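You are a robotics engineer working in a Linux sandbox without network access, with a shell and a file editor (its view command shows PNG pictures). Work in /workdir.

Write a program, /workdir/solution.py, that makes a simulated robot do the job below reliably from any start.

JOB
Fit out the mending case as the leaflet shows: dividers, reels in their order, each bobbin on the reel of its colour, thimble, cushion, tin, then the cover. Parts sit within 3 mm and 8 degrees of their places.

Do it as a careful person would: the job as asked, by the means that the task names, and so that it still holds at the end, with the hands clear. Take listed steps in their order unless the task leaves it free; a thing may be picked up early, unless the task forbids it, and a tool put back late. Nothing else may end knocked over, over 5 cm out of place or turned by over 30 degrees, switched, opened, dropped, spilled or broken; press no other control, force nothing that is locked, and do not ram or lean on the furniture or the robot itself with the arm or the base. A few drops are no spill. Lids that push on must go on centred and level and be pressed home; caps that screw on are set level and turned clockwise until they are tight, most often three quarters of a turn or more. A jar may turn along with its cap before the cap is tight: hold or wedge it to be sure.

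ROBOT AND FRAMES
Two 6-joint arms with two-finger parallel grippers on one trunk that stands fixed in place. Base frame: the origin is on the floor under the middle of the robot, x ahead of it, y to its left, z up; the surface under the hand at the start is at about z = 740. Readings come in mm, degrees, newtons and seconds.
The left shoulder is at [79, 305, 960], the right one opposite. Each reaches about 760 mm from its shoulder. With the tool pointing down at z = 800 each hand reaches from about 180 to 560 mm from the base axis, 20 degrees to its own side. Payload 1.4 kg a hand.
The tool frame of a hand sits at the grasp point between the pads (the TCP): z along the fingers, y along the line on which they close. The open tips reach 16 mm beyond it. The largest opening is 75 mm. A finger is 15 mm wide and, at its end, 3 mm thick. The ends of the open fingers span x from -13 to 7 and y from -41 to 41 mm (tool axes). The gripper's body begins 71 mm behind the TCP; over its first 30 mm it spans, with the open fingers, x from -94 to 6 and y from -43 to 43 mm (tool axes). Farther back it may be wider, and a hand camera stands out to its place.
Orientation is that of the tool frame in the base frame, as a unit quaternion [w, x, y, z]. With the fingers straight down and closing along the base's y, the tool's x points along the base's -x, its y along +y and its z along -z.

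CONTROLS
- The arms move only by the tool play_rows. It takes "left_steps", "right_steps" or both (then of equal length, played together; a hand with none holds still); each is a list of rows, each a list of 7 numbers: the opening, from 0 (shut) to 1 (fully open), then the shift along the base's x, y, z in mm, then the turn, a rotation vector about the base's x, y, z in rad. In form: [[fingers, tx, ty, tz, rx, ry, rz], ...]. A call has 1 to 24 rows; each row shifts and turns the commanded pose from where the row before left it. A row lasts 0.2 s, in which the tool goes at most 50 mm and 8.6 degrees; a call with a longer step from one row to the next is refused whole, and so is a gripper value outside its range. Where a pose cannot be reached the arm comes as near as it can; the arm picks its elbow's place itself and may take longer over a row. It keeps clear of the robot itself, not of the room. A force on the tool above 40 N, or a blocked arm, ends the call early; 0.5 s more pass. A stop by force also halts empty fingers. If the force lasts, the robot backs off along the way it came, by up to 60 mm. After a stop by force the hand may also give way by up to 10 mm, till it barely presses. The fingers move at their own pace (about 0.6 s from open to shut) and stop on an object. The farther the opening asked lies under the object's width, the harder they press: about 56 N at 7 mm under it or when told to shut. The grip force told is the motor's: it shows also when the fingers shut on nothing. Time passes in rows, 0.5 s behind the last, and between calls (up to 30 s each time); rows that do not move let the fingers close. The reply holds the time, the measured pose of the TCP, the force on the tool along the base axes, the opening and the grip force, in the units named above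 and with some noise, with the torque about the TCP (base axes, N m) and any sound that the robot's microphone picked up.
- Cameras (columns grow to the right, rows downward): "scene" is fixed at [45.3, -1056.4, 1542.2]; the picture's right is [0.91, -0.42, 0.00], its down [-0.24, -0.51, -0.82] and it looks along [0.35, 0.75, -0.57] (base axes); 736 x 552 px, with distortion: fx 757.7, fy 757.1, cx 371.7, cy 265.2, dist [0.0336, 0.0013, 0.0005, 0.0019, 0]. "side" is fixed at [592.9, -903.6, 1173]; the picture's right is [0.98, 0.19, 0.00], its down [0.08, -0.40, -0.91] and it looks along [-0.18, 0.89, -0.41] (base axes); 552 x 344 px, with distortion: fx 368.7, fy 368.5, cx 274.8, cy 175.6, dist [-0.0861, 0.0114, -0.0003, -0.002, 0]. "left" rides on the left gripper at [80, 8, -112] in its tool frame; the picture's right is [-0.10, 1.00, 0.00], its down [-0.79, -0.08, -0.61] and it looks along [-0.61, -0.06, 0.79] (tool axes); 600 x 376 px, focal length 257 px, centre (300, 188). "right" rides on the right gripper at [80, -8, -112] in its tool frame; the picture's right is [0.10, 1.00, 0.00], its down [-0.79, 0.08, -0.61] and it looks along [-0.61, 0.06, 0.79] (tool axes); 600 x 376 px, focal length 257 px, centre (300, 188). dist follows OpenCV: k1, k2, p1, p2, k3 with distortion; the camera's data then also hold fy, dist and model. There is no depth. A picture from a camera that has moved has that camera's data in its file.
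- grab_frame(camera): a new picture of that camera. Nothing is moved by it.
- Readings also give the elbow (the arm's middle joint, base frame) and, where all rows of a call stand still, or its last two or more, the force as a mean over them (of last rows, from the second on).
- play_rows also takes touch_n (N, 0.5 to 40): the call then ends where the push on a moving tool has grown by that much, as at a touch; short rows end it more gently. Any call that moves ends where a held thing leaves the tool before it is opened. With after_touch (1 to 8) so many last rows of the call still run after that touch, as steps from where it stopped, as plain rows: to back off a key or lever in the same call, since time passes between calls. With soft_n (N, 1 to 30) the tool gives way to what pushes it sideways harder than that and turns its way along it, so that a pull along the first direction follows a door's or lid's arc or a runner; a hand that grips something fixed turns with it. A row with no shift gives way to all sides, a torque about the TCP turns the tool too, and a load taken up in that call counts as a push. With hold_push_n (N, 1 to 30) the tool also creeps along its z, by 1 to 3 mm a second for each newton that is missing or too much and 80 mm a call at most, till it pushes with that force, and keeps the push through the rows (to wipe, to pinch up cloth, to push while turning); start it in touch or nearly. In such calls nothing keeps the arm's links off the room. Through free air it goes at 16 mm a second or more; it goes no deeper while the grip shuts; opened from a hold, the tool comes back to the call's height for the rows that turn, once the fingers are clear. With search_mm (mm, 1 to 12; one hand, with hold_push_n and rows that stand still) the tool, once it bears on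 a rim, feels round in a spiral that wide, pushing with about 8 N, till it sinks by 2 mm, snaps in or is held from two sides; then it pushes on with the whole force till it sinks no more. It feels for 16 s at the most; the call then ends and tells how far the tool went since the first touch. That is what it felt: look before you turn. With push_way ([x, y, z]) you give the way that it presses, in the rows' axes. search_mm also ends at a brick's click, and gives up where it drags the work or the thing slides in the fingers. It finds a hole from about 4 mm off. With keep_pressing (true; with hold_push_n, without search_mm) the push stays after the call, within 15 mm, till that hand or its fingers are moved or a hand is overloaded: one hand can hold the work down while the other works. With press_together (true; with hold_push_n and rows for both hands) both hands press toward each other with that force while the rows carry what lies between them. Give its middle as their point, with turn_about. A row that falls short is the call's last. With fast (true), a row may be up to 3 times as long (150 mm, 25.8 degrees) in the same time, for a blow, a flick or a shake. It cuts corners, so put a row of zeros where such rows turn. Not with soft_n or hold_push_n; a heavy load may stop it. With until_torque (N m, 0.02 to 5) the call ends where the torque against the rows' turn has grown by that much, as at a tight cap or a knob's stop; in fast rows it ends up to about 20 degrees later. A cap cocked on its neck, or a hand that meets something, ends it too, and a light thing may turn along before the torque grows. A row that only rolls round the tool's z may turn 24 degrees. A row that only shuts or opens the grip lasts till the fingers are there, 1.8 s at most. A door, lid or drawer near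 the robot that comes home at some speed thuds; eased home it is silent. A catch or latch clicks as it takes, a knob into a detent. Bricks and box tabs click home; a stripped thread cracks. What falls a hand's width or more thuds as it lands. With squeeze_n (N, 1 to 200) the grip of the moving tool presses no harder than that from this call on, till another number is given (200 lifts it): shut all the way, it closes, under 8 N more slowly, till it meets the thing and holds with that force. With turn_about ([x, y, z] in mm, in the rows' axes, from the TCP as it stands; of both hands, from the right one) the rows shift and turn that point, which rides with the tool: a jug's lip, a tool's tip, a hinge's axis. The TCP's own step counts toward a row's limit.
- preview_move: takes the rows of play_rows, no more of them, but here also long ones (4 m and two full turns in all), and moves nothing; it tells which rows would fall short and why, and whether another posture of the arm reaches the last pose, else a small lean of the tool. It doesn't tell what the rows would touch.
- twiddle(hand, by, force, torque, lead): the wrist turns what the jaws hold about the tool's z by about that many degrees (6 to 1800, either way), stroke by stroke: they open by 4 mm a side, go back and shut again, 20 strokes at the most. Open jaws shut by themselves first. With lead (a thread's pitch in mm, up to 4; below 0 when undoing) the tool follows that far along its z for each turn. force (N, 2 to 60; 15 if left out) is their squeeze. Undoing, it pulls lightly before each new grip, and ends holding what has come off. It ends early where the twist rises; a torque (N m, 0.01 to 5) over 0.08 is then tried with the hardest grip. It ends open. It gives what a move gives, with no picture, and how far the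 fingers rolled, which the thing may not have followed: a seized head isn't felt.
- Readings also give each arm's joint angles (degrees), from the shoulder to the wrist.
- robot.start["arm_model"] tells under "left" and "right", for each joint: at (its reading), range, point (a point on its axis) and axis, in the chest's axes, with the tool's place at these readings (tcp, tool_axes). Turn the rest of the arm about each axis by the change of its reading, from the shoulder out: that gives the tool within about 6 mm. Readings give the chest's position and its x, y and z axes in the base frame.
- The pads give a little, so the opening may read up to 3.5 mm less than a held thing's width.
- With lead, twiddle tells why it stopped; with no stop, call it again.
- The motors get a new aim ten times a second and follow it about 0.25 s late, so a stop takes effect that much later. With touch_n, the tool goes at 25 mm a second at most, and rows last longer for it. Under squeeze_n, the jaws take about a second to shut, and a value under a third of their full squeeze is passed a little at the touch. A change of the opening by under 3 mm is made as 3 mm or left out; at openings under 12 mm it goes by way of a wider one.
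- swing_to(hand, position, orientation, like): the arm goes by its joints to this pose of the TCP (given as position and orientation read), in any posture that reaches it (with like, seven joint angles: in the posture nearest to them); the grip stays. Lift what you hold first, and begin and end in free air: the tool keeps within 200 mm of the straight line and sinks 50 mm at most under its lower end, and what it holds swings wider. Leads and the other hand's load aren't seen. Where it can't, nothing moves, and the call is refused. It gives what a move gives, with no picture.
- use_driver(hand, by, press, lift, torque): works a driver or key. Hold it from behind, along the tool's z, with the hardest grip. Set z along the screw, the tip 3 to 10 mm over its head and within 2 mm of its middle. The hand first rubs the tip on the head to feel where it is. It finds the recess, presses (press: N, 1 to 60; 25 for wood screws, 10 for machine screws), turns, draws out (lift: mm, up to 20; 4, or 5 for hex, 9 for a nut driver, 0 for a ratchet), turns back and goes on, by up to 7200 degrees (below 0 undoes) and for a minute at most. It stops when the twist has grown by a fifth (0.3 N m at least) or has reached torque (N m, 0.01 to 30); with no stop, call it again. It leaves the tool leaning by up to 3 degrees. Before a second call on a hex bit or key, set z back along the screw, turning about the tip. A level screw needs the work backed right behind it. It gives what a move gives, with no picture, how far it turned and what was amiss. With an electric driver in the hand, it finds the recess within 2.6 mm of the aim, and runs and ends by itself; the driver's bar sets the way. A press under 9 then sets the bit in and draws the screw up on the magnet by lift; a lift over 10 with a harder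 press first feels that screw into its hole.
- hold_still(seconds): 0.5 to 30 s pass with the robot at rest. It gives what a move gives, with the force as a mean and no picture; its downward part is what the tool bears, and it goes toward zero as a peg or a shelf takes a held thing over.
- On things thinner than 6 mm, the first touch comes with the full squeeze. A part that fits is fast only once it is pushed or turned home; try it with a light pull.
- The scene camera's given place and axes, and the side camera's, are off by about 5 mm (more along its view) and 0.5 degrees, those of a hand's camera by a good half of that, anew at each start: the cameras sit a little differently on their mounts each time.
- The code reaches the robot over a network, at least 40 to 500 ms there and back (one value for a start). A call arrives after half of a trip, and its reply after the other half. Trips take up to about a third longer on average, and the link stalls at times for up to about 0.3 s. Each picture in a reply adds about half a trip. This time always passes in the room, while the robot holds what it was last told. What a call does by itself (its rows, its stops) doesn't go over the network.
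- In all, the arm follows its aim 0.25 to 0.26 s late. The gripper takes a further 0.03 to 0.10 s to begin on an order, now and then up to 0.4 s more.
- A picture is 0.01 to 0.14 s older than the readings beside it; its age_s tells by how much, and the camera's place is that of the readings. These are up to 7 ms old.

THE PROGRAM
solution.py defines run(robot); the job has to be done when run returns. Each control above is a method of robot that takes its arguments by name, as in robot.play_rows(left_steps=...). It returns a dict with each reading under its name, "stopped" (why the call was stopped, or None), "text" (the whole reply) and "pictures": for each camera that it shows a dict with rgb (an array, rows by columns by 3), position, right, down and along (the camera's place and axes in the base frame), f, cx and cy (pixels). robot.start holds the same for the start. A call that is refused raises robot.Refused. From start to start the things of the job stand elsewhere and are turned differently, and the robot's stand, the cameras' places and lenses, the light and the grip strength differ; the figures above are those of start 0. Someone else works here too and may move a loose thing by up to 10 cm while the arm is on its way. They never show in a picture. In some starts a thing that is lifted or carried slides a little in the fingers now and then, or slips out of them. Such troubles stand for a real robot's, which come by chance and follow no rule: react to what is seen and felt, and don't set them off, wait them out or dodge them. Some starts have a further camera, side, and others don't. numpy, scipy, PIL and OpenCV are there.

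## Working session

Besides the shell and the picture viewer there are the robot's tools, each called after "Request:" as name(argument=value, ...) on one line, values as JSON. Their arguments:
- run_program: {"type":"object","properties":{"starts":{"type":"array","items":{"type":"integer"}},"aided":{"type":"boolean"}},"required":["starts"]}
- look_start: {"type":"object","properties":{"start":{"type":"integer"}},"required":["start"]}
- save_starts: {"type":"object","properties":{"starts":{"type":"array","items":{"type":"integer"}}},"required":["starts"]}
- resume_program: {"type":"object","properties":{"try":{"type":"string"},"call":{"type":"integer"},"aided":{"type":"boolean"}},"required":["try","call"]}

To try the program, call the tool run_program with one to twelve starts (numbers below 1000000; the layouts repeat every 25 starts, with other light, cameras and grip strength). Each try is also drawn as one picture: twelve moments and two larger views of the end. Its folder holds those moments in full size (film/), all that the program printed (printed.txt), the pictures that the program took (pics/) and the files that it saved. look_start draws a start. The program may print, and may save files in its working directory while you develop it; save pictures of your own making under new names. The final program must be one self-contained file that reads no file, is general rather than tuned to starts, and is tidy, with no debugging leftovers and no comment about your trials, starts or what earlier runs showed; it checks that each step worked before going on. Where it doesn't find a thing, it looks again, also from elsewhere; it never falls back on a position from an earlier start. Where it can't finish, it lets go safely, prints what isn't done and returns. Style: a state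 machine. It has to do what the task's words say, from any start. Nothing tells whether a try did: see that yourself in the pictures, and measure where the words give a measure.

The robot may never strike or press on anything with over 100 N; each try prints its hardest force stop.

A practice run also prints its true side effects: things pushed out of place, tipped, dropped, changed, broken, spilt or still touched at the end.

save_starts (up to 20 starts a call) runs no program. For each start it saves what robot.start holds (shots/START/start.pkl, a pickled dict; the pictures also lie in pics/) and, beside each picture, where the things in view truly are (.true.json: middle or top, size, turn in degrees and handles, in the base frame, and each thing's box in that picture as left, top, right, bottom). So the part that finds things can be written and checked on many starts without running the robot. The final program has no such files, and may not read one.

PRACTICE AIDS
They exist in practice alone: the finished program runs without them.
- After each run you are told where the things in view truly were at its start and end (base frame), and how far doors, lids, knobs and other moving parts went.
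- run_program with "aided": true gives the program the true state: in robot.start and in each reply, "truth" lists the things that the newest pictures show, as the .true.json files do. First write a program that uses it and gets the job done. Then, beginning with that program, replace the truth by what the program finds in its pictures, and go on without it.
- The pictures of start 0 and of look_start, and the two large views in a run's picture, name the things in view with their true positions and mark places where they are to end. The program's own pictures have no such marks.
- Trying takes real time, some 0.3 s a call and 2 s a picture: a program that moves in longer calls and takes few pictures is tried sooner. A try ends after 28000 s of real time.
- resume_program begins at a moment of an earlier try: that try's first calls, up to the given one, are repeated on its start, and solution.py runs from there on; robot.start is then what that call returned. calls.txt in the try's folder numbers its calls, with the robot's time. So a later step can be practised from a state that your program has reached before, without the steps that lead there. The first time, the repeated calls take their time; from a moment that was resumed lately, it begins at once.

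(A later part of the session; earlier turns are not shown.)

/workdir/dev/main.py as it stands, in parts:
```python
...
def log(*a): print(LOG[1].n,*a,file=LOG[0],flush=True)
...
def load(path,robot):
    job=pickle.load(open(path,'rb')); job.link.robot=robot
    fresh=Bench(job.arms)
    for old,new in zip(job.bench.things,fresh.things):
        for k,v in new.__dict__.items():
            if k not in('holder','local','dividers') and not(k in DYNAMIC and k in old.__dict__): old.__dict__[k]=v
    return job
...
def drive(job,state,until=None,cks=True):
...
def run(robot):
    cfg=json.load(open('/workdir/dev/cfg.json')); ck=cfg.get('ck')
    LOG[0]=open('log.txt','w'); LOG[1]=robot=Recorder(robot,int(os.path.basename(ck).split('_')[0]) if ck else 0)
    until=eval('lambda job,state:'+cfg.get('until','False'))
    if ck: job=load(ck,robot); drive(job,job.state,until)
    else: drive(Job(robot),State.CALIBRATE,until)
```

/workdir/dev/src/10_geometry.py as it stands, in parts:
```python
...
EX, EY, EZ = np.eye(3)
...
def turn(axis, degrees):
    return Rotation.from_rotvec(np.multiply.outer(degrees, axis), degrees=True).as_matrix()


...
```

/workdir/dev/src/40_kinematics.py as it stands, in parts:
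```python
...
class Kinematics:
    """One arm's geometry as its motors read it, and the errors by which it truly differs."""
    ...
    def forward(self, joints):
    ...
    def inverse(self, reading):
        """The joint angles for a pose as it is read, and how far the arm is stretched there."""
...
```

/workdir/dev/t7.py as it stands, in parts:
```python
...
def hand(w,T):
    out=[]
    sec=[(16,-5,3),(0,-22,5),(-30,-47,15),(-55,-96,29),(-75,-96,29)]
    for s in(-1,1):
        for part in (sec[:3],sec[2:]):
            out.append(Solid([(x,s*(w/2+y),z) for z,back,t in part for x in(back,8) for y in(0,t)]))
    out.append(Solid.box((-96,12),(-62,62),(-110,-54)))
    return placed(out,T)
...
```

Request:
run_program(starts=[24,1])

```text
start 24: the program crashed; ended at 104 s after 103 calls; force stops 0; side effects: none; picture: runs/018_start24/film.png
truly, at the start (base frame, mm): mending case middle [453.0, 32.0, 771.0], turned -84.0 degrees; long divider middle [413.0, 357.0, 758.0], turned -76.0 degrees; short divider middle [297.0, 329.0, 758.0], turned -76.0 degrees; short divider middle [336.0, 338.0, 758.0], turned -76.0 degrees; short divider middle [375.0, 348.0, 758.0], turned -76.0 degrees; red cotton reel middle [298.0, -37.0, 759.0], turned -16.0 degrees; red bobbin middle [288.0, -347.0, 746.0], turned -172.0 degrees; blue cotton reel middle [468.0, -378.0, 759.0], turned -1.0 degrees; blue bobbin middle [583.0, -292.0, 746.0], turned 10.0 degrees; green cotton reel middle [386.0, -249.0, 759.0], turned 42.0 degrees; green bobbin middle [320.0, -82.0, 746.0], turned -88.0 degrees; black cotton reel middle [258.0, 35.0, 759.0], turned 13.0 degrees; black bobbin middle [597.0, 83.0, 746.0], turned 81.0 degrees; thimble middle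 [345.0, -313.0, 751.0], turned -142.0 degrees; pin cushion middle [594.0, -109.0, 760.0], turned 165.0 degrees; button tin middle [472.0, -217.0, 763.0], turned 98.0 degrees
truly, at the end (base frame, mm): mending case middle [453.0, 32.0, 771.0], turned -84.0 degrees; long divider middle [413.0, 357.0, 758.0], turned -76.0 degrees; short divider middle [297.0, 329.0, 758.0], turned -76.0 degrees; short divider middle [336.0, 338.0, 758.0], turned -76.0 degrees; short divider middle [375.0, 348.0, 758.0], turned -76.0 degrees; red cotton reel middle [298.0, -37.0, 759.0], turned -16.0 degrees; red bobbin middle [288.0, -347.0, 746.0], turned -172.0 degrees; blue cotton reel middle [468.0, -378.0, 759.0], turned -1.0 degrees; blue bobbin middle [583.0, -292.0, 746.0], turned 10.0 degrees; green cotton reel middle [386.0, -249.0, 759.0], turned 42.0 degrees; green bobbin middle [320.0, -82.0, 746.0], turned -88.0 degrees; black cotton reel middle [258.0, 35.0, 759.0], turned 13.0 degrees; black bobbin middle [597.0, 83.0, 746.0], turned 81.0 degrees; thimble middle [345.0, -313.0, 751.0], turned -142.0 degrees; pin cushion middle [594.0, -109.0, 760.0], turned 165.0 degrees; button tin middle [472.0, -217.0, 763.0], turned 98.0 degrees
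obot_link.py", line 74, in <module>
  File "/workdir/dev/main.py", line 50, in run
    else: drive(Job(robot),State.CALIBRATE,until)
          ~~~~~^^^^^^^^^^^^^^^^^^^^^^^^^^^^^^^^^^
  File "/workdir/dev/main.py", line 44, in drive
    state=job.step(state)
  File "/workdir/dev/src/70_job.py", line 33, in step
    return getattr(self, state.name.lower())()
           ~~~~~~~~~~~~~~~~~~~~~~~~~~~~~~~~~^^
  File "/workdir/dev/src/70_job.py", line 96, in plan
    path = bench.plan_station()
  File "/workdir/dev/src/60_bench.py", line 184, in plan_station
    if all(self.plan_move(part, part.pose, case=trial)
       ~~~^^^^^^^^^^^^^^^^^^^^^^^^^^^^^^^^^^^^^^^^^^^^
           for part in dividers[::-1] for trial in trials):
           ^^^^^^^^^^^^^^^^^^^^^^^^^^^^^^^^^^^^^^^^^^^^^^^
  File "/workdir/dev/src/60_bench.py", line 184, in <genexpr>
    if all(self.plan_move(part, part.pose, case=trial)
           ~~~~~~~~~~~~~~^^^^^^^^^^^^^^^^^^^^^^^^^^^^^
  File "/workdir/dev/src/60_bench.py", line 108, in plan_move
    take = self.effort(arm, source @ part.turns[:, None] @ grips, HOVER, part.opening,
                       self.shapes(part) + placed(part.solids, source))
  File "/workdir/dev/src/60_bench.py", line 83, in effort
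    slack = np.minimum(*map(arm.kinematics.slack, (tools, shifted(tools, rise * EZ))))
  File "/workdir/dev/src/40_kinematics.py", line 70, in slack
    joints, stretch = self.inverse(self.reading_for(target))
                                   ~~~~~~~~~~~~~~~~^^^^^^^^
  File "/workdir/dev/src/40_kinematics.py", line 65, in reading_for
    reading = reading @ inv(self.truth_for(reading)) @ target
                            ~~~~~~~~~~~~~~^^^^^^^^^
  File "/workdir/dev/src/40_kinematics.py", line 59, in truth_for
    joints, _ = self.inverse(reading)
                ~~~~~~~~~~~~^^^^^^^^^
  File "/workdir/dev/src/40_kinematics.py", line 35, in inverse
    hand = Rotation.from_matrix(turn(EZ, -swing) @ rotation).as_euler("YXZ")
                                ~~~~^^^^^^^^^^^^
  File "/workdir/dev/src/10_geometry.py", line 8, in turn
    return Rotation.from_rotvec(np.multiply.outer(degrees, axis), degrees=True).as_matrix()
           ~~~~~~~~~~~~~~~~~~~~^^^^^^^^^^^^^^^^^^^^^^^^^^^^^^^^^^^^^^^^^^^^^^^^
  File "scipy/spatial/transform/_rotation.pyx", line 1280, in scipy.spatial.transform._rotation.Rotation.from_rotvec
ValueError: Expected `rot_vec` to have shape (3,) or (N, 3), got (2, 10, 3)

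start 1: the program crashed; ended at 144 s after 103 calls; force stops 0; side effects: none; picture: runs/018_start1/film.png
truly, at the start (base frame, mm): mending case middle [492.0, 13.0, 771.0], turned 94.0 degrees; long divider middle [463.0, 334.0, 758.0], turned -91.0 degrees; short divider middle [343.0, 337.0, 758.0], turned -91.0 degrees; short divider middle [383.0, 336.0, 758.0], turned -91.0 degrees; short divider middle [423.0, 335.0, 758.0], turned -91.0 degrees; red cotton reel middle [543.0, -287.0, 759.0], turned 143.0 degrees; red bobbin middle [367.0, -40.0, 746.0], turned 100.0 degrees; blue cotton reel middle [507.0, -173.0, 759.0], turned 11.0 degrees; blue bobbin middle [639.0, -94.0, 746.0], turned 47.0 degrees; green cotton reel middle [537.0, -474.0, 759.0], turned 78.0 degrees; green bobbin middle [584.0, -229.0, 746.0], turned 125.0 degrees; black cotton reel middle [326.0, 46.0, 759.0], turned 79.0 degrees; black bobbin middle [380.0, -150.0, 746.0], turned -154.0 degrees; thimble middle [628.0, -284.0, 751.0], turned 50.0 degrees; pin cushion middle [642.0, -341.0, 760.0], turned 145.0 degrees; button tin middle [538.0, -373.0, 763.0], turned -172.0 degrees
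truly, at the end (base frame, mm): mending case middle [492.0, 13.0, 771.0], turned 94.0 degrees; long divider middle [463.0, 334.0, 758.0], turned -91.0 degrees; short divider middle [343.0, 337.0, 758.0], turned -91.0 degrees; short divider middle [383.0, 336.0, 758.0], turned -91.0 degrees; short divider middle [423.0, 335.0, 758.0], turned -91.0 degrees; red cotton reel middle [543.0, -287.0, 759.0], turned 143.0 degrees; red bobbin middle [367.0, -40.0, 746.0], turned 100.0 degrees; blue cotton reel middle [507.0, -173.0, 759.0], turned 11.0 degrees; blue bobbin middle [639.0, -94.0, 746.0], turned 47.0 degrees; green cotton reel middle [537.0, -474.0, 759.0], turned 78.0 degrees; green bobbin middle [584.0, -229.0, 746.0], turned 125.0 degrees; black cotton reel middle [326.0, 46.0, 759.0], turned 79.0 degrees; black bobbin middle [380.0, -150.0, 746.0], turned -154.0 degrees; thimble middle [628.0, -284.0, 751.0], turned 50.0 degrees; pin cushion middle [642.0, -341.0, 760.0], turned 145.0 degrees; button tin middle [538.0, -373.0, 763.0], turned -172.0 degrees
obot_link.py", line 74, in <module>
  File "/workdir/dev/main.py", line 50, in run
    else: drive(Job(robot),State.CALIBRATE,until)
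          ~~~~~^^^^^^^^^^^^^^^^^^^^^^^^^^^^^^^^^^
  File "/workdir/dev/main.py", line 44, in drive
    state=job.step(state)
  File "/workdir/dev/src/70_job.py", line 33, in step
    return getattr(self, state.name.lower())()
           ~~~~~~~~~~~~~~~~~~~~~~~~~~~~~~~~~^^
  File "/workdir/dev/src/70_job.py", line 96, in plan
    path = bench.plan_station()
  File "/workdir/dev/src/60_bench.py", line 184, in plan_station
    if all(self.plan_move(part, part.pose, case=trial)
       ~~~^^^^^^^^^^^^^^^^^^^^^^^^^^^^^^^^^^^^^^^^^^^^
           for part in dividers[::-1] for trial in trials):
           ^^^^^^^^^^^^^^^^^^^^^^^^^^^^^^^^^^^^^^^^^^^^^^^
  File "/workdir/dev/src/60_bench.py", line 184, in <genexpr>
    if all(self.plan_move(part, part.pose, case=trial)
           ~~~~~~~~~~~~~~^^^^^^^^^^^^^^^^^^^^^^^^^^^^^
  File "/workdir/dev/src/60_bench.py", line 108, in plan_move
    take = self.effort(arm, source @ part.turns[:, None] @ grips, HOVER, part.opening,
                       self.shapes(part) + placed(part.solids, source))
  File "/workdir/dev/src/60_bench.py", line 83, in effort
    slack = np.minimum(*map(arm.kinematics.slack, (tools, shifted(tools, rise * EZ))))
  File "/workdir/dev/src/40_kinematics.py", line 70, in slack
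    joints, stretch = self.inverse(self.reading_for(target))
                                   ~~~~~~~~~~~~~~~~^^^^^^^^
  File "/workdir/dev/src/40_kinematics.py", line 65, in reading_for
    reading = reading @ inv(self.truth_for(reading)) @ target
                            ~~~~~~~~~~~~~~^^^^^^^^^
  File "/workdir/dev/src/40_kinematics.py", line 59, in truth_for
    joints, _ = self.inverse(reading)
                ~~~~~~~~~~~~^^^^^^^^^
  File "/workdir/dev/src/40_kinematics.py", line 35, in inverse
    hand = Rotation.from_matrix(turn(EZ, -swing) @ rotation).as_euler("YXZ")
                                ~~~~^^^^^^^^^^^^
  File "/workdir/dev/src/10_geometry.py", line 8, in turn
    return Rotation.from_rotvec(np.multiply.outer(degrees, axis), degrees=True).as_matrix()
           ~~~~~~~~~~~~~~~~~~~~^^^^^^^^^^^^^^^^^^^^^^^^^^^^^^^^^^^^^^^^^^^^^^^^
  File "scipy/spatial/transform/_rotation.pyx", line 1280, in scipy.spatial.transform._rotation.Rotation.from_rotvec
ValueError: Expected `rot_vec` to have shape (3,) or (N, 3), got (2, 10, 3)
```

```bash
cd /workdir/dev; python - <<'EOF'
p='/workdir/dev/src/10_geometry.py'; s=open(p).read()
s=s.replace('''    return Rotation.from_rotvec(np.multiply.outer(degrees, axis), degrees=True).as_matrix()
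''','''    """The rotation about a unit axis, or a stack of them."""
    angle, cross = np.radians(degrees)[..., None, None], np.cross(np.eye(3), axis)
    return np.eye(3) + np.sin(angle) * cross + (1 - np.cos(angle)) * cross @ cross
''')
open(p,'w').write(s)
p='/workdir/dev/src/40_kinematics.py'; s=open(p).read()
s=s.replace('''        hand = Rotation.from_matrix(turn(EZ, -swing) @ rotation).as_euler("YXZ")
        pitch, lean, roll = np.moveaxis(hand, -1, 0)
''','''        hand = np.moveaxis(turn(EZ, -swing) @ rotation, (-2, -1), (0, 1))
        pitch, roll = np.arctan2(hand[0, 2], hand[2, 2]), np.arctan2(hand[1, 0], hand[1, 1])
        lean = np.arcsin(np.clip(-hand[1, 2], -1, 1))
''')
open(p,'w').write(s)
p='main.py'; s=open(p).read()
s=s.replace('''    if ck: job=load(ck,robot); drive(job,job.state,until)
    else: drive(Job(robot),State.CALIBRATE,until)
''','''    try:
        if ck: job=load(ck,robot); drive(job,job.state,until)
        else: drive(Job(robot),State.CALIBRATE,until)
    except Exception as e:
        import traceback; log(traceback.format_exc()); builtins.print('CRASH',repr(e))
''')
open(p,'w').write(s)
EOF
python - <<'EOF'
import sys; sys.path.insert(0,'/workdir/dev')
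from lib import *
print(np.abs(turn(EY,np.array([10.,50]))-Rotation.from_rotvec([[0,10,0],[0,50,0]],degrees=True).as_matrix()).max(), np.abs(turn(EZ,30)-Rotation.from_rotvec([0,0,30],degrees=True).as_matrix()).max())
K=Kinematics(1); q=np.array([[10,20,90,60,25,-40.],[-30,50,60,30,-25,100]]); print(K.inverse(K.forward(q))[0])
EOF
export OMP_NUM_THREADS=1 OPENBLAS_NUM_THREADS=1; (python t30.py "[4,15]" > /tmp/a.txt &  python t30.py "[19,23]" > /tmp/b.txt; wait); cat /tmp/a.txt /tmp/b.txt; cut -c1-150 /workdir/runs/018_start24/log.txt | head -45; ls /workdir/runs/018_start24/ck
```

```text
1.1102230246251565e-16 0.0
[[ 10.  20.  90.  60.  25. -40.]
 [-30.  50.  60.  30. -25. 100.]]
4 12 clear black reel r15 clear black bobbin l15 PULL l [-95. -67.] t30 [ -60. -185.  -24.] -> [480.  40.] 20/20 ldi:l15/50 s1:l10/80 s2:l10/80 s3:l10/81 ~rre:r45/17 rre:l30/31 bre:r30/36 gre:r25/25 bre:r15/21 ~rbo:r15/1 rbo:l30/79 bbo:l25/42 ~gbo:r40/13 gbo:r25/42 bbo:l30/46 tth:r30/27 ~ccu:r55/21 ccu:r20/40 tti:r15/20 ~cco:l60/39 cco:l40/28
15 10 clear red reel r15 clear thimble r15 PULL r [-92. -67.] t15 [  60.  -76. -164.] -> [440. -20.] 20/20 ldi:l15/53 s1:l25/58 s2:l25/57 s3:l25/56 rre:r15/20 ~bre:r45/16 bre:r15/19 gre:r15/19 bre:r20/21 rbo:r25/43 bbo:r20/39 gbo:r15/36 ~bbo:r55/41 bbo:r15/36 tth:r10/13 ccu:r20/40 tti:r15/20 ~cco:l65/47 cco:l15/8
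19 8 clear cushion l15 PULL l [-123.  -31.] t15 [  15. -127.  -92.] -> [480.  20.] 15/15 ldi:l15/50 s1:l25/56 s2:l25/57 s3:l25/57 rre:r15/16 ~bre:r57/24 bre:r15/16 gre:r25/23 ~bre:r15/2 bre:l25/28 ~rbo:r40/17 rbo:r15/36 bbo:r20/40 gbo:r30/77 ~bbo:r15/2 bbo:l25/43 tth:l15/14 ccu:l20/42 tti:r25/25 ~cco:l55/35 cco:l30/17
23 5 PULL l [-92. -67.] t15 [  0. -61. -39.] -> [440.  60.] 8/8 ldi:l15/46 s1:l25/62 s2:l25/62 s3:l25/62 rre:r15/21 ~bre:r45/17 bre:r20/25 gre:r30/30 bre:l25/24 rbo:r15/35 bbo:r20/39 ~gbo:l55/87 gbo:l15/36 ~bbo:r20/4 bbo:l15/36 tth:r10/14 ccu:r15/41 tti:r15/20 cco:l45/33
0 STATE CALIBRATE  t=0 cpu=0
8    fit case 5 0.95 219 [-1.4 -0.1  2.4  6.2  0.3 -3.5]
8    fit case 5 0.61 196 [ 1.1  0.3  2.2 -6.6  0.2 -2.6]
8    fit case 5 0.38 116 [  0.4   1.3   3.2 -13.3  -5.   -2.4]
8    fit case 5 0.29 105 [ 1.1 -0.4  2.7  6.2  6.4  0.8]
8    fit case 5 0.64 139 [ 0.1  1.4  2.6 -2.7 -3.2 -2.9]
8    fit case 5 0.61 136 [ 0.4 -0.9  2.2  2.3  1.8 -4.3]
11    fit case 5 0.94 363 [-1.9  0.2 -0.2 -2.4  2.1 -1.9]
14    fit case 5 0.96 322 [ 0.9  0.7  0.1 -1.9  1.8  0.7]
17    fit case 5 0.92 329 [ 0.1 -0.  -0.  -0.1  0.5  0.2]
20    fit case 5 0.98 364 [ 0.1 -0.1  0.2 -1.7 -0.9  0.2]
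23    fit case 5 0.93 375 [-0.   0.2  0.1  0.8  0.7 -0.1]
26    fit case 5 0.89 330 [ 0.1  0.1 -0.  -0.5 -0.   0.4]
30    fit case 5 0.95 299 [  0.9  -1.9  -0.1 -11.2  -1.3   2.1]
30    fit case 5 0.64 237 [-0.8  2.1 -0.2 11.3  1.2  1.7]
30    fit case 5 0.37 152 [ 0.6 -1.9 -0.2 -0.5 -2.8  4. ]
30    fit case 5 0.34 147 [-0.5  1.9 -0.1  5.   2.8  4. ]
30    fit case 5 0.07 29 [ 0.9  0.5  1.5  0.7  4.6 -1.8]
30    fit case 5 0.05 22 [-0.9 -0.6  1.5 -1.4 -1.6 -5.2]
33    fit case 5 0.89 302 [ 0.6 -2.1  0.2 -1.3 -3.   1.1]
36    fit case 5 0.94 369 [-0.1 -0.4 -0.2  0.4  0.2 -0.6]
39    fit case 5 0.98 355 [ 0.   0.1 -0.  -0.8 -2.2  1. ]
42    fit case 5 0.89 283 [-0.  -0.2 -0.   0.3  0.2 -0.1]
45    fit case 5 0.94 326 [ 0.1  0.2 -0.  -0.1  0.1  0.1]
48    fit case 5 0.92 328 [ 0.  -0.  -0.  -0.5  0.9 -0.5]
48 STATE SEARCH  t=52 cpu=3
103    found leaflet [679.1 -22.8 740. ] -7.5
103    found rack [405.4 365.4 741.1] -75.9
103    found cushion [ 591.2 -101.7  739.8] -0.0
103    found tin [ 475.2 -210.5  739.8] 0.0
103    found red reel [295.3 -35.8 739.8] -0.0
103    found blue reel [ 469.1 -374.1  740.2] 0.0
103    found green reel [ 387.7 -243.3  739.8] 0.0
103    found black reel [254.4  39.4 739.9] 0.0
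103    found red bobbin [ 291.  -344.7  739.9] 0.0
103    found blue bobbin [ 585.5 -284.7  740. ] 0.0
103    found green bobbin [319.6 -77.6 740. ] -0.0
103    found black bobbin [593.3  90.9 739.9] 0.0
103    found thimble [ 343.2 -312.   740. ] 0.0
103    found cover [628. 354. 740.] 176.0
103 STATE PLAN  t=104 cpu=14
0_CALIBRATE.pk
103_PLAN.pk
48_SEARCH.pk
```

```bash
cd /workdir/dev; echo '{"ck":"/workdir/runs/018_start24/ck/103_PLAN.pk"}' > cfg.json
```

```text
(no output)
```

Request:
resume_program(try="018_start24", call=103)

```text
start 24: the program ran to its end; ended at 1646 s after 1858 calls; force stops 0; side effects: none; picture: runs/019_start24/film.png
truly, at the start (base frame, mm): mending case middle [453.0, 32.0, 771.0], turned -84.0 degrees; long divider middle [413.0, 357.0, 758.0], turned -76.0 degrees; short divider middle [297.0, 329.0, 758.0], turned -76.0 degrees; short divider middle [336.0, 338.0, 758.0], turned -76.0 degrees; short divider middle [375.0, 348.0, 758.0], turned -76.0 degrees; red cotton reel middle [298.0, -37.0, 759.0], turned -16.0 degrees; red bobbin middle [288.0, -347.0, 746.0], turned -172.0 degrees; blue cotton reel middle [468.0, -378.0, 759.0], turned -1.0 degrees; blue bobbin middle [583.0, -292.0, 746.0], turned 10.0 degrees; green cotton reel middle [386.0, -249.0, 759.0], turned 42.0 degrees; green bobbin middle [320.0, -82.0, 746.0], turned -88.0 degrees; black cotton reel middle [258.0, 35.0, 759.0], turned 13.0 degrees; black bobbin middle [597.0, 83.0, 746.0], turned 81.0 degrees; thimble middle [345.0, -313.0, 751.0], turned -142.0 degrees; pin cushion middle [594.0, -109.0, 760.0], turned 165.0 degrees; button tin middle [472.0, -217.0, 763.0], turned 98.0 degrees
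truly, at the end (base frame, mm): mending case middle [417.0, 75.0, 771.0], turned -30.0 degrees; long divider middle [417.0, 74.0, 760.0], turned -30.0 degrees; short divider middle [469.0, 45.0, 760.0], turned -120.0 degrees; short divider middle [417.0, 74.0, 760.0], turned -120.0 degrees; short divider middle [366.0, 104.0, 760.0], turned 60.0 degrees; red cotton reel middle [356.0, 147.0, 767.0], turned 15.0 degrees; red bobbin middle [356.0, 147.0, 792.0], turned -39.0 degrees; blue cotton reel middle [408.0, 117.0, 767.0], turned 135.0 degrees; blue bobbin middle [407.0, 117.0, 792.0], turned 85.0 degrees; green cotton reel middle [459.0, 88.0, 767.0], turned 147.0 degrees; green bobbin middle [460.0, 88.0, 792.0], turned -41.0 degrees; black cotton reel middle [511.0, 58.0, 767.0], turned 46.0 degrees; black bobbin middle [512.0, 59.0, 792.0], turned 31.0 degrees; thimble middle [323.0, 91.0, 772.0], turned -66.0 degrees; pin cushion middle [375.0, 62.0, 768.0], turned -89.0 degrees; button tin middle [427.0, 31.0, 771.0], turned -158.0 degrees
380 PICK: the black reel is not where it was
670 SEAT: the case is not where it was
881 SEAT: the cover does not go in
1019 SEAT: the cover does not go in
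1139 SEAT: the cover does not go in
1268 SEAT: the cover does not go in
1412 SEAT: the cover does not go in
1547 SEAT: the cover does not go in
1685 SEAT: the cover does not go in
1814 SEAT: the cover does not go in
1949 SEAT: the cover does not go in
1959 FINISH: the cover is not where it was
1961 not done: cover
```

```bash
cd /workdir/runs; cut -c1-150 019_start24/log.txt | head -150
```

```text
103 STATE PLAN  t=104 cpu=0
103 STATE PULL_CASE left [25. 67. 35.] tilt 30 [451.  38.] by [  0.   0.  30. -51.   2.   0.] t=104 cpu=3
108    fit case 3 0.97 242 [ 0.3 -0.1  0.1  0.1 -0.2 -0.9]
111    fit case 3 0.96 236 [ 0.3 -0.1  0.1 -0.6  0.  -1.3]
113   hold case [-0.1  0.  -0.3  0.   0.6 -0.8] F [-0.3 -0.3  0.6] w 5.8
116    fit case 3 0.90 187 [ 0.3  0.  -0.6  0.  -0.9 -0.6]
119    fit case 3 0.93 193 [ 0.2  0.4 -0.4  0.7 -0.6  0.9]
124    fit case 3 0.99 249 [ 0.3 -0.2  0.1 -0.1  0.3 -0.9]
124 STATE PLAN  t=128 cpu=3
124 STATE PICK long divider left tilt 15 cost 46 from [405. 365.] yaw -76 to [0. 0.] yaw 0 seat True t=128 cpu=4
128    fit long divider 3 1.00 111 [-0.   0.   0.2  0.8  0.8 -0. ]
131    fit long divider 3 0.97 114 [ 0.   0.  -0.1 -0.8 -0.3 -0.3]
135   hold long divider [-0.1  0.4 -0.2  0.3 -0.4  1.5] F [-0.5 -0.4  1.1] w 3.2
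139    fit long divider 3 0.89 41 [ 0.  -0.3 -0.  -0.1 -0.1 -0.3]
139 STATE SEAT  t=143 cpu=5
142    fit case 3 0.99 289 [ 0.1 -0.1 -0.1 -1.   1.2 -0.8]
142    fit long divider 3 0.91 42 [ 0.  -0.2 -0.   0.3 -0.  -0.3]
142   sight [ 0.4 -0.3 -0.1 -0.4  0.5 52.6] F [0.  0.3 1.5] w 3.2
145    fit case 3 0.92 244 [-0.1 -0.   0.1 -0.3  0.5 -0.8]
145    fit long divider 3 0.96 44 [ 0.  -0.2  0.   0.3 -0.  -0.3]
145   sight [ 0.1 -0.5 -0.   1.8 -0.3 26.9] F [-0.7 -0.4  0.7] w 3.2
148    fit case 3 0.94 243 [-0.2 -0.   0.   0.1 -0.4 -0.4]
148    fit long divider 3 0.96 44 [ 0.  -0.2  0.   0.4 -0.  -0.3]
148   sight [ 0.  -0.2  0.   0.3 -0.9 27.3] F [ 0.6 -1.6  0.2] w 3.2
151    fit case 3 0.91 229 [-0.2 -0.   0.  -0.2  0.4 -1. ]
151    fit long divider 3 0.96 44 [ 0.  -0.2  0.   0.3 -0.  -0.3]
151   sight [ 0.  -0.4  0.   0.8 -0.5 18.3] F [-0.4  0.7  0.8] w 3.2
154    fit case 3 0.82 179 [-0.2 -0.1  0.1 -0.7  0.  -2.7]
154    fit long divider 3 0.96 44 [ 0.  -0.3 -0.1 -0.1  0.  -0.3]
154   sight [-0.1 -0.2 -0.1  0.8  0.4 -0.8] F [-3.7  2.2 10.4] w 3.2
158 STATE CHECK  t=161 cpu=5
160    fit case 3 0.98 284 [-0.  -0.1 -0.1  0.9  0.1  0.3]
160    fit long divider 3 1.00 111 [-0.1 -0.   0.   0.5  0.3  0.1]
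160 PRINT in place: long divider
160 STATE PLAN  t=162 cpu=5
160 STATE PICK short divider 1 left tilt 10 cost 86 from [367. 356.] yaw -76 to [-60.   0.] yaw 90 seat True t=162 cpu=5
164    fit short divider 1 3 1.00 85 [-0.  -0.   0.2  0.6  0.8  0.2]
167    fit short divider 1 3 0.99 83 [ 0.   0.   0.1 -1.3 -0.1 -0.2]
170   hold short divider 1 [-0.3 -0.1  0.  -0.2 -0.2 -1. ] F [ 0.5 -0.2  0.6] w 3.2
174    fit short divider 1 3 1.00 16 [ 0.  -0.  -0.   0.5  0.  -0.1]
174 STATE SEAT  t=176 cpu=6
177    fit case 3 0.95 348 [-0.1  0.2 -0.   0.4 -0.7 -0.7]
177    fit short divider 1 3 0.69 11 [-0.   0.  -0.1 -0.   0.   0. ]
177   sight [ 0.1  0.1 -0.1  0.8  0.5 49.4] F [ 0.  -0.1  0.6] w 3.2
180    fit case 3 0.97 328 [-0.   0.1 -0.2  0.8 -1.3 -0.7]
180    fit short divider 1 3 0.75 12 [ 0.   0.  -0.1 -0.  -0.1  0. ]
180   sight [-0.3  0.1 -0.1  1.1 -0.1 30.7] F [-0.4 -0.9  0.7] w 3.2
183    fit case 3 0.99 328 [ 0.   0.1 -0.1 -0.1 -0.1 -0.7]
183    fit short divider 1 3 0.69 11 [ 0.  0. -0. -0. -0.  0.]
183   sight [-0.2  0.1 -0.   0.4  1.  28.2] F [ 0.3 -0.1  0.7] w 3.2
186    fit case 3 0.94 257 [ 0.1  0.2  0.   0.  -0.1 -1.1]
186    fit short divider 1 3 0.75 12 [ 0.  0.  0. -0.  0.  0.]
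186   sight [ 0.6 -0.  -0.1 -0.4 -0.1 17. ] F [-0.1  0.3  1.3] w 3.2
189    fit case 3 0.88 204 [-0.   0.3  0.1 -0.6  0.2 -2.7]
189    fit short divider 1 3 1.00 12 [ 0.  -0.   0.1 -0.   0.  -0. ]
189   sight [ 0.1 -0.1  0.1 -0.4  0.1  0.6] F [-1.3  1.  13.6] w 3.2
193 STATE CHECK  t=195 cpu=6
195    fit case 3 0.91 347 [-0.1  0.   0.1  0.4  0.9  0.1]
195    fit short divider 1 3 1.00 75 [-0.   0.   0.1 -0.  -0.1  0.3]
195 PRINT in place: short divider 1
195 STATE PLAN  t=196 cpu=6
195 STATE PICK short divider 2 left tilt 0 cost 85 from [328. 346.] yaw -76 to [0. 0.] yaw -90 seat True t=196 cpu=6
199    fit short divider 2 3 1.00 87 [-0.  -0.   0.1  1.4  0.5  0.1]
202    fit short divider 2 3 0.99 71 [ 0.  -0.   0.2 -1.1 -0.3 -0. ]
204   hold short divider 2 [-0.1 -0.4  0.1 -0.  -0.3 -0.9] F [ 0.2 -0.3  1.7] w 3.2
208    fit short divider 2 3 0.94 17 [-0.  -0.  -0.1  0.3  0.  -0. ]
208 STATE SEAT  t=211 cpu=6
211    fit case 3 0.93 336 [ 0.3 -0.2  0.1  0.1  0.3 -1.2]
211    fit short divider 2 3 0.56 10 [-0.  0. -0.  0. -0.  0.]
211   sight [-0.2 -0.6 -0.1 -2.   0.3 55.8] F [-0.2 -0.3  1.3] w 3.2
214    fit case 3 0.85 180 [-0.1 -0.2 -0.1 -0.1 -1.1 -0.9]
214    fit short divider 2 3 0.78 14 [ 0.  -0.  -0.1 -0.  -0.1  0. ]
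214   sight [-0.1  0.3 -0.3 -0.1 -0.7 25.3] F [-0.9 -0.3  0.2] w 3.2
217    fit case 3 0.81 174 [-0.2 -0.2 -0.  -0.2  0.2 -0.4]
217    fit short divider 2 3 0.72 13 [ 0.   0.  -0.1  0.  -0.1  0. ]
217   sight [-0.2  0.4 -0.1 -0.  -0.9 26.2] F [-0.7  0.3 -0.4] w 3.2
220    fit case 3 0.77 153 [-0.3 -0.1  0.2  0.1  1.1 -1.2]
220    fit short divider 2 3 0.78 14 [ 0. -0.  0. -0. -0. -0.]
220   sight [-0.   0.2 -0.1 -0.3 -0.1 18.9] F [-0.3  1.   0.5] w 3.2
223    fit case 3 0.70 108 [ 0.1  0.   0.  -0.5 -1.2 -2.6]
223    fit short divider 2 3 0.86 12 [ 0. -0. -0. -0.  0. -0.]
223   sight [-0.3 -0.2 -0.1 -0.3 -0.1  1.3] F [ 0.4  0.1 12.1] w 3.2
227 STATE CHECK  t=229 cpu=7
229    fit case 3 0.91 340 [ 0.4 -0.3 -0.1  0.9  0.8 -0.3]
229    fit short divider 2 3 1.00 77 [-0.1 -0.1  0.1 -0.   0.2  0.1]
229 PRINT in place: short divider 2
229 STATE PLAN  t=230 cpu=7
229 STATE PICK short divider 3 left tilt 0 cost 80 from [289. 336.] yaw -76 to [60.  0.] yaw -90 seat True t=230 cpu=7
233    fit short divider 3 3 1.00 87 [-0.  -0.   0.2  1.5  0.6  0.2]
236    fit short divider 3 3 1.00 74 [ 0.  -0.   0.1 -0.1 -0.4  0. ]
238   hold short divider 3 [ 0.1  0.1  0.2  0.7  0.9 -0.3] F [-0.7 -0.1  1.7] w 3.2
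242    fit short divider 3 3 0.94 17 [ 0.  -0.1 -0.1 -1.1 -0.1 -0.1]
242 STATE SEAT  t=242 cpu=7
245    fit case 3 0.96 339 [ 0.3 -0.4  0.1 -0.8  0.8 -0.5]
245    fit short divider 3 3 0.78 14 [ 0.   0.  -0.1  0.  -0.   0. ]
245   sight [-0.1  0.  -0.3  2.   3.9 50.4] F [0.  0.9 1. ] w 3.2
248    fit case 3 0.95 209 [ 0.1 -0.5  0.  -0.   0.  -0.3]
248    fit short divider 3 3 0.83 15 [ 0.   0.  -0.1 -0.  -0.1  0. ]
248   sight [-0.2  0.2  0.  -1.  -2.  28.7] F [-2.1  2.3  0. ] w 3.2
251    fit case 3 0.95 207 [ 0.1 -0.4 -0.1 -0.2 -0.1 -0.1]
251    fit short divider 3 3 0.89 16 [ 0.   0.  -0.1 -0.  -0.1  0. ]
251   sight [ 0.2 -0.  -0.  -0.7  0.1 29.3] F [-2.3  1.6  0.4] w 3.2
254    fit case 3 0.91 169 [-0.  -0.5  0.   0.2 -0.6 -0.4]
254    fit short divider 3 3 0.94 17 [ 0.   0.  -0.1 -0.  -0.1  0. ]
254   sight [ 0.1  0.1 -0.2 -0.6  0.1 16.8] F [-0.6  0.6  0.5] w 3.2
257    fit case 3 0.87 127 [-0.1 -0.3 -0.  -0.5 -0.6 -1.8]
257    fit short divider 3 3 1.00 14 [ 0.  0. -0. -0. -0.  0.]
257   sight [ 0.3  0.3 -0.3 -0.6  0.4  0.4] F [ 1.8 -2.5 10.9] w 3.2
261 STATE CHECK  t=262 cpu=8
263    fit case 3 0.96 349 [ 0.4 -0.4 -0.1  1.1  0.5  0. ]
263    fit short divider 3 3 1.00 77 [-0.1 -0.   0.3 -0.   0.2  0.1]
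263 PRINT in place: short divider 3
263 STATE PLAN  t=262 cpu=8
263 STATE PICK red reel left tilt 15 cost 18 from [295. -36.] yaw -60 to [-90.  33.] yaw 0 seat True t=262 cpu=8
267    fit red reel 3 0.86 78 [-0.  -0.  -0.  -2.1 -0.4  0.2]
270    fit red reel 3 1.00 98 [-0.  -0.1  0.  -1.2  0.9 -0.1]
272   hold red reel [-0.3 -0.2  0.  -0.9 -1.4 -0.2] F [-0.1  2.3  1.6] w 28.1
276    fit red reel 3 0.74 54 [ 0.1 -0.6 -0.   0.   0.2 -0.2]
276 STATE SEAT  t=276 cpu=8
279    fit case 3 0.91 239 [ 0.1 -0.1 -0.1 -0.1 -0.8 -0.8]
279    fit red reel 3 0.76 55 [ 0.  -0.2  0.   0.  -0.   0.1]
279   sight [ 0.6 -0.6  0.3 -1.5  0.2 82.5] F [0.4 0.3 0.1] w 28.1
282    fit case 3 0.90 193 [ 0.  -0.1  0.2 -0.6  1.2 -0.9]
282    fit red reel 3 0.92 68 [ 0.   0.   0.   0.1 -0.  -0.1]
282   sight [-0.4  0.2 -0.2  1.7 -1.3 57.3] F [-1.7  0.2 -0.2] w 28.1
285    fit case 3 0.88 190 [ 0.  -0.1  0.1  0.1  0.9 -0.4]
285    fit red reel 3 0.92 68 [ 0.   0.  -0.   0.1 -0.  -0.1]
285   sight [-0.2 -0.1 -0.1  0.6 -1.2 57.4] F [-0.6 -0.5 -1.1] w 28.1
288    fit case 3 0.88 189 [ 0.1 -0.  -0.1  0.  -0.6 -0.6]
288    fit red reel 3 0.91 67 [ 0. -0. -0. -0.  0.  0.]
288   sight [ 0.2 -0.  -0.  -0.   0.2 57.7] F [-0.5 -0.3 -0.3] w 28.1
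291    fit case 3 0.89 176 [ 0.2 -0.  -0.1  0.2 -0.5 -1. ]
291    fit red reel 3 0.87 64 [-0.  0.  0.  0. -0. -0.]
291   sight [ 0.1  0.2 -0.  -0.3  0.1 48.1] F [-0.3  0.2  0.8] w 28.1
294    fit case 3 0.89 110 [ 0.1 -0.1  0.2 -1.1  0.5 -1.5]
294    fit red reel 3 0.83 38 [-0.  -0.2 -0.   0.2 -0.  -0.1]
294   sight [-0.3 -0.1 -0.  -0.2 -0.1  0.8] F [-2.7  2.2  6.6] w 27.7
298 STATE CHECK  t=297 cpu=9
300    fit case 3 0.89 180 [ 0.   0.  -0.2  1.1 -0.1 -0.6]
300    fit red reel 3 0.92 70 [ 0.2 -0.7 -0.  -0.1 -0.   1.1]
300 PRINT in place: red reel
300 STATE PLAN  t=298 cpu=9
300 STATE PICK blue reel right tilt 20 cost 27 from [ 469. -374.] yaw -15 to [-30.  33.] yaw 150 seat True t=298 cpu=9
305    fit blue reel 3 0.86 81 [-0.  -0.  -0.   0.9  0.6  0.2]
308    fit blue reel 3 0.92 92 [-0.  -0.1 -0.  -0.3  1.5  0. ]
310   hold blue reel [-0.2  0.1 -0.1  0.5  0.4  0.2] F [-0.3 -0.2  0.1] w 27.4
314    fit blue reel 3 0.79 55 [-0.  -0.4 -0.   0.3 -0.   0.3]
314 STATE SEAT  t=314 cpu=9
317    fit case 3 0.91 154 [ 0.1 -0.2 -0.1 -0.5  0.3 -0.2]
317    fit blue reel 3 0.74 52 [-0.  -0.2  0.  -0.2 -0.1  0.3]
```

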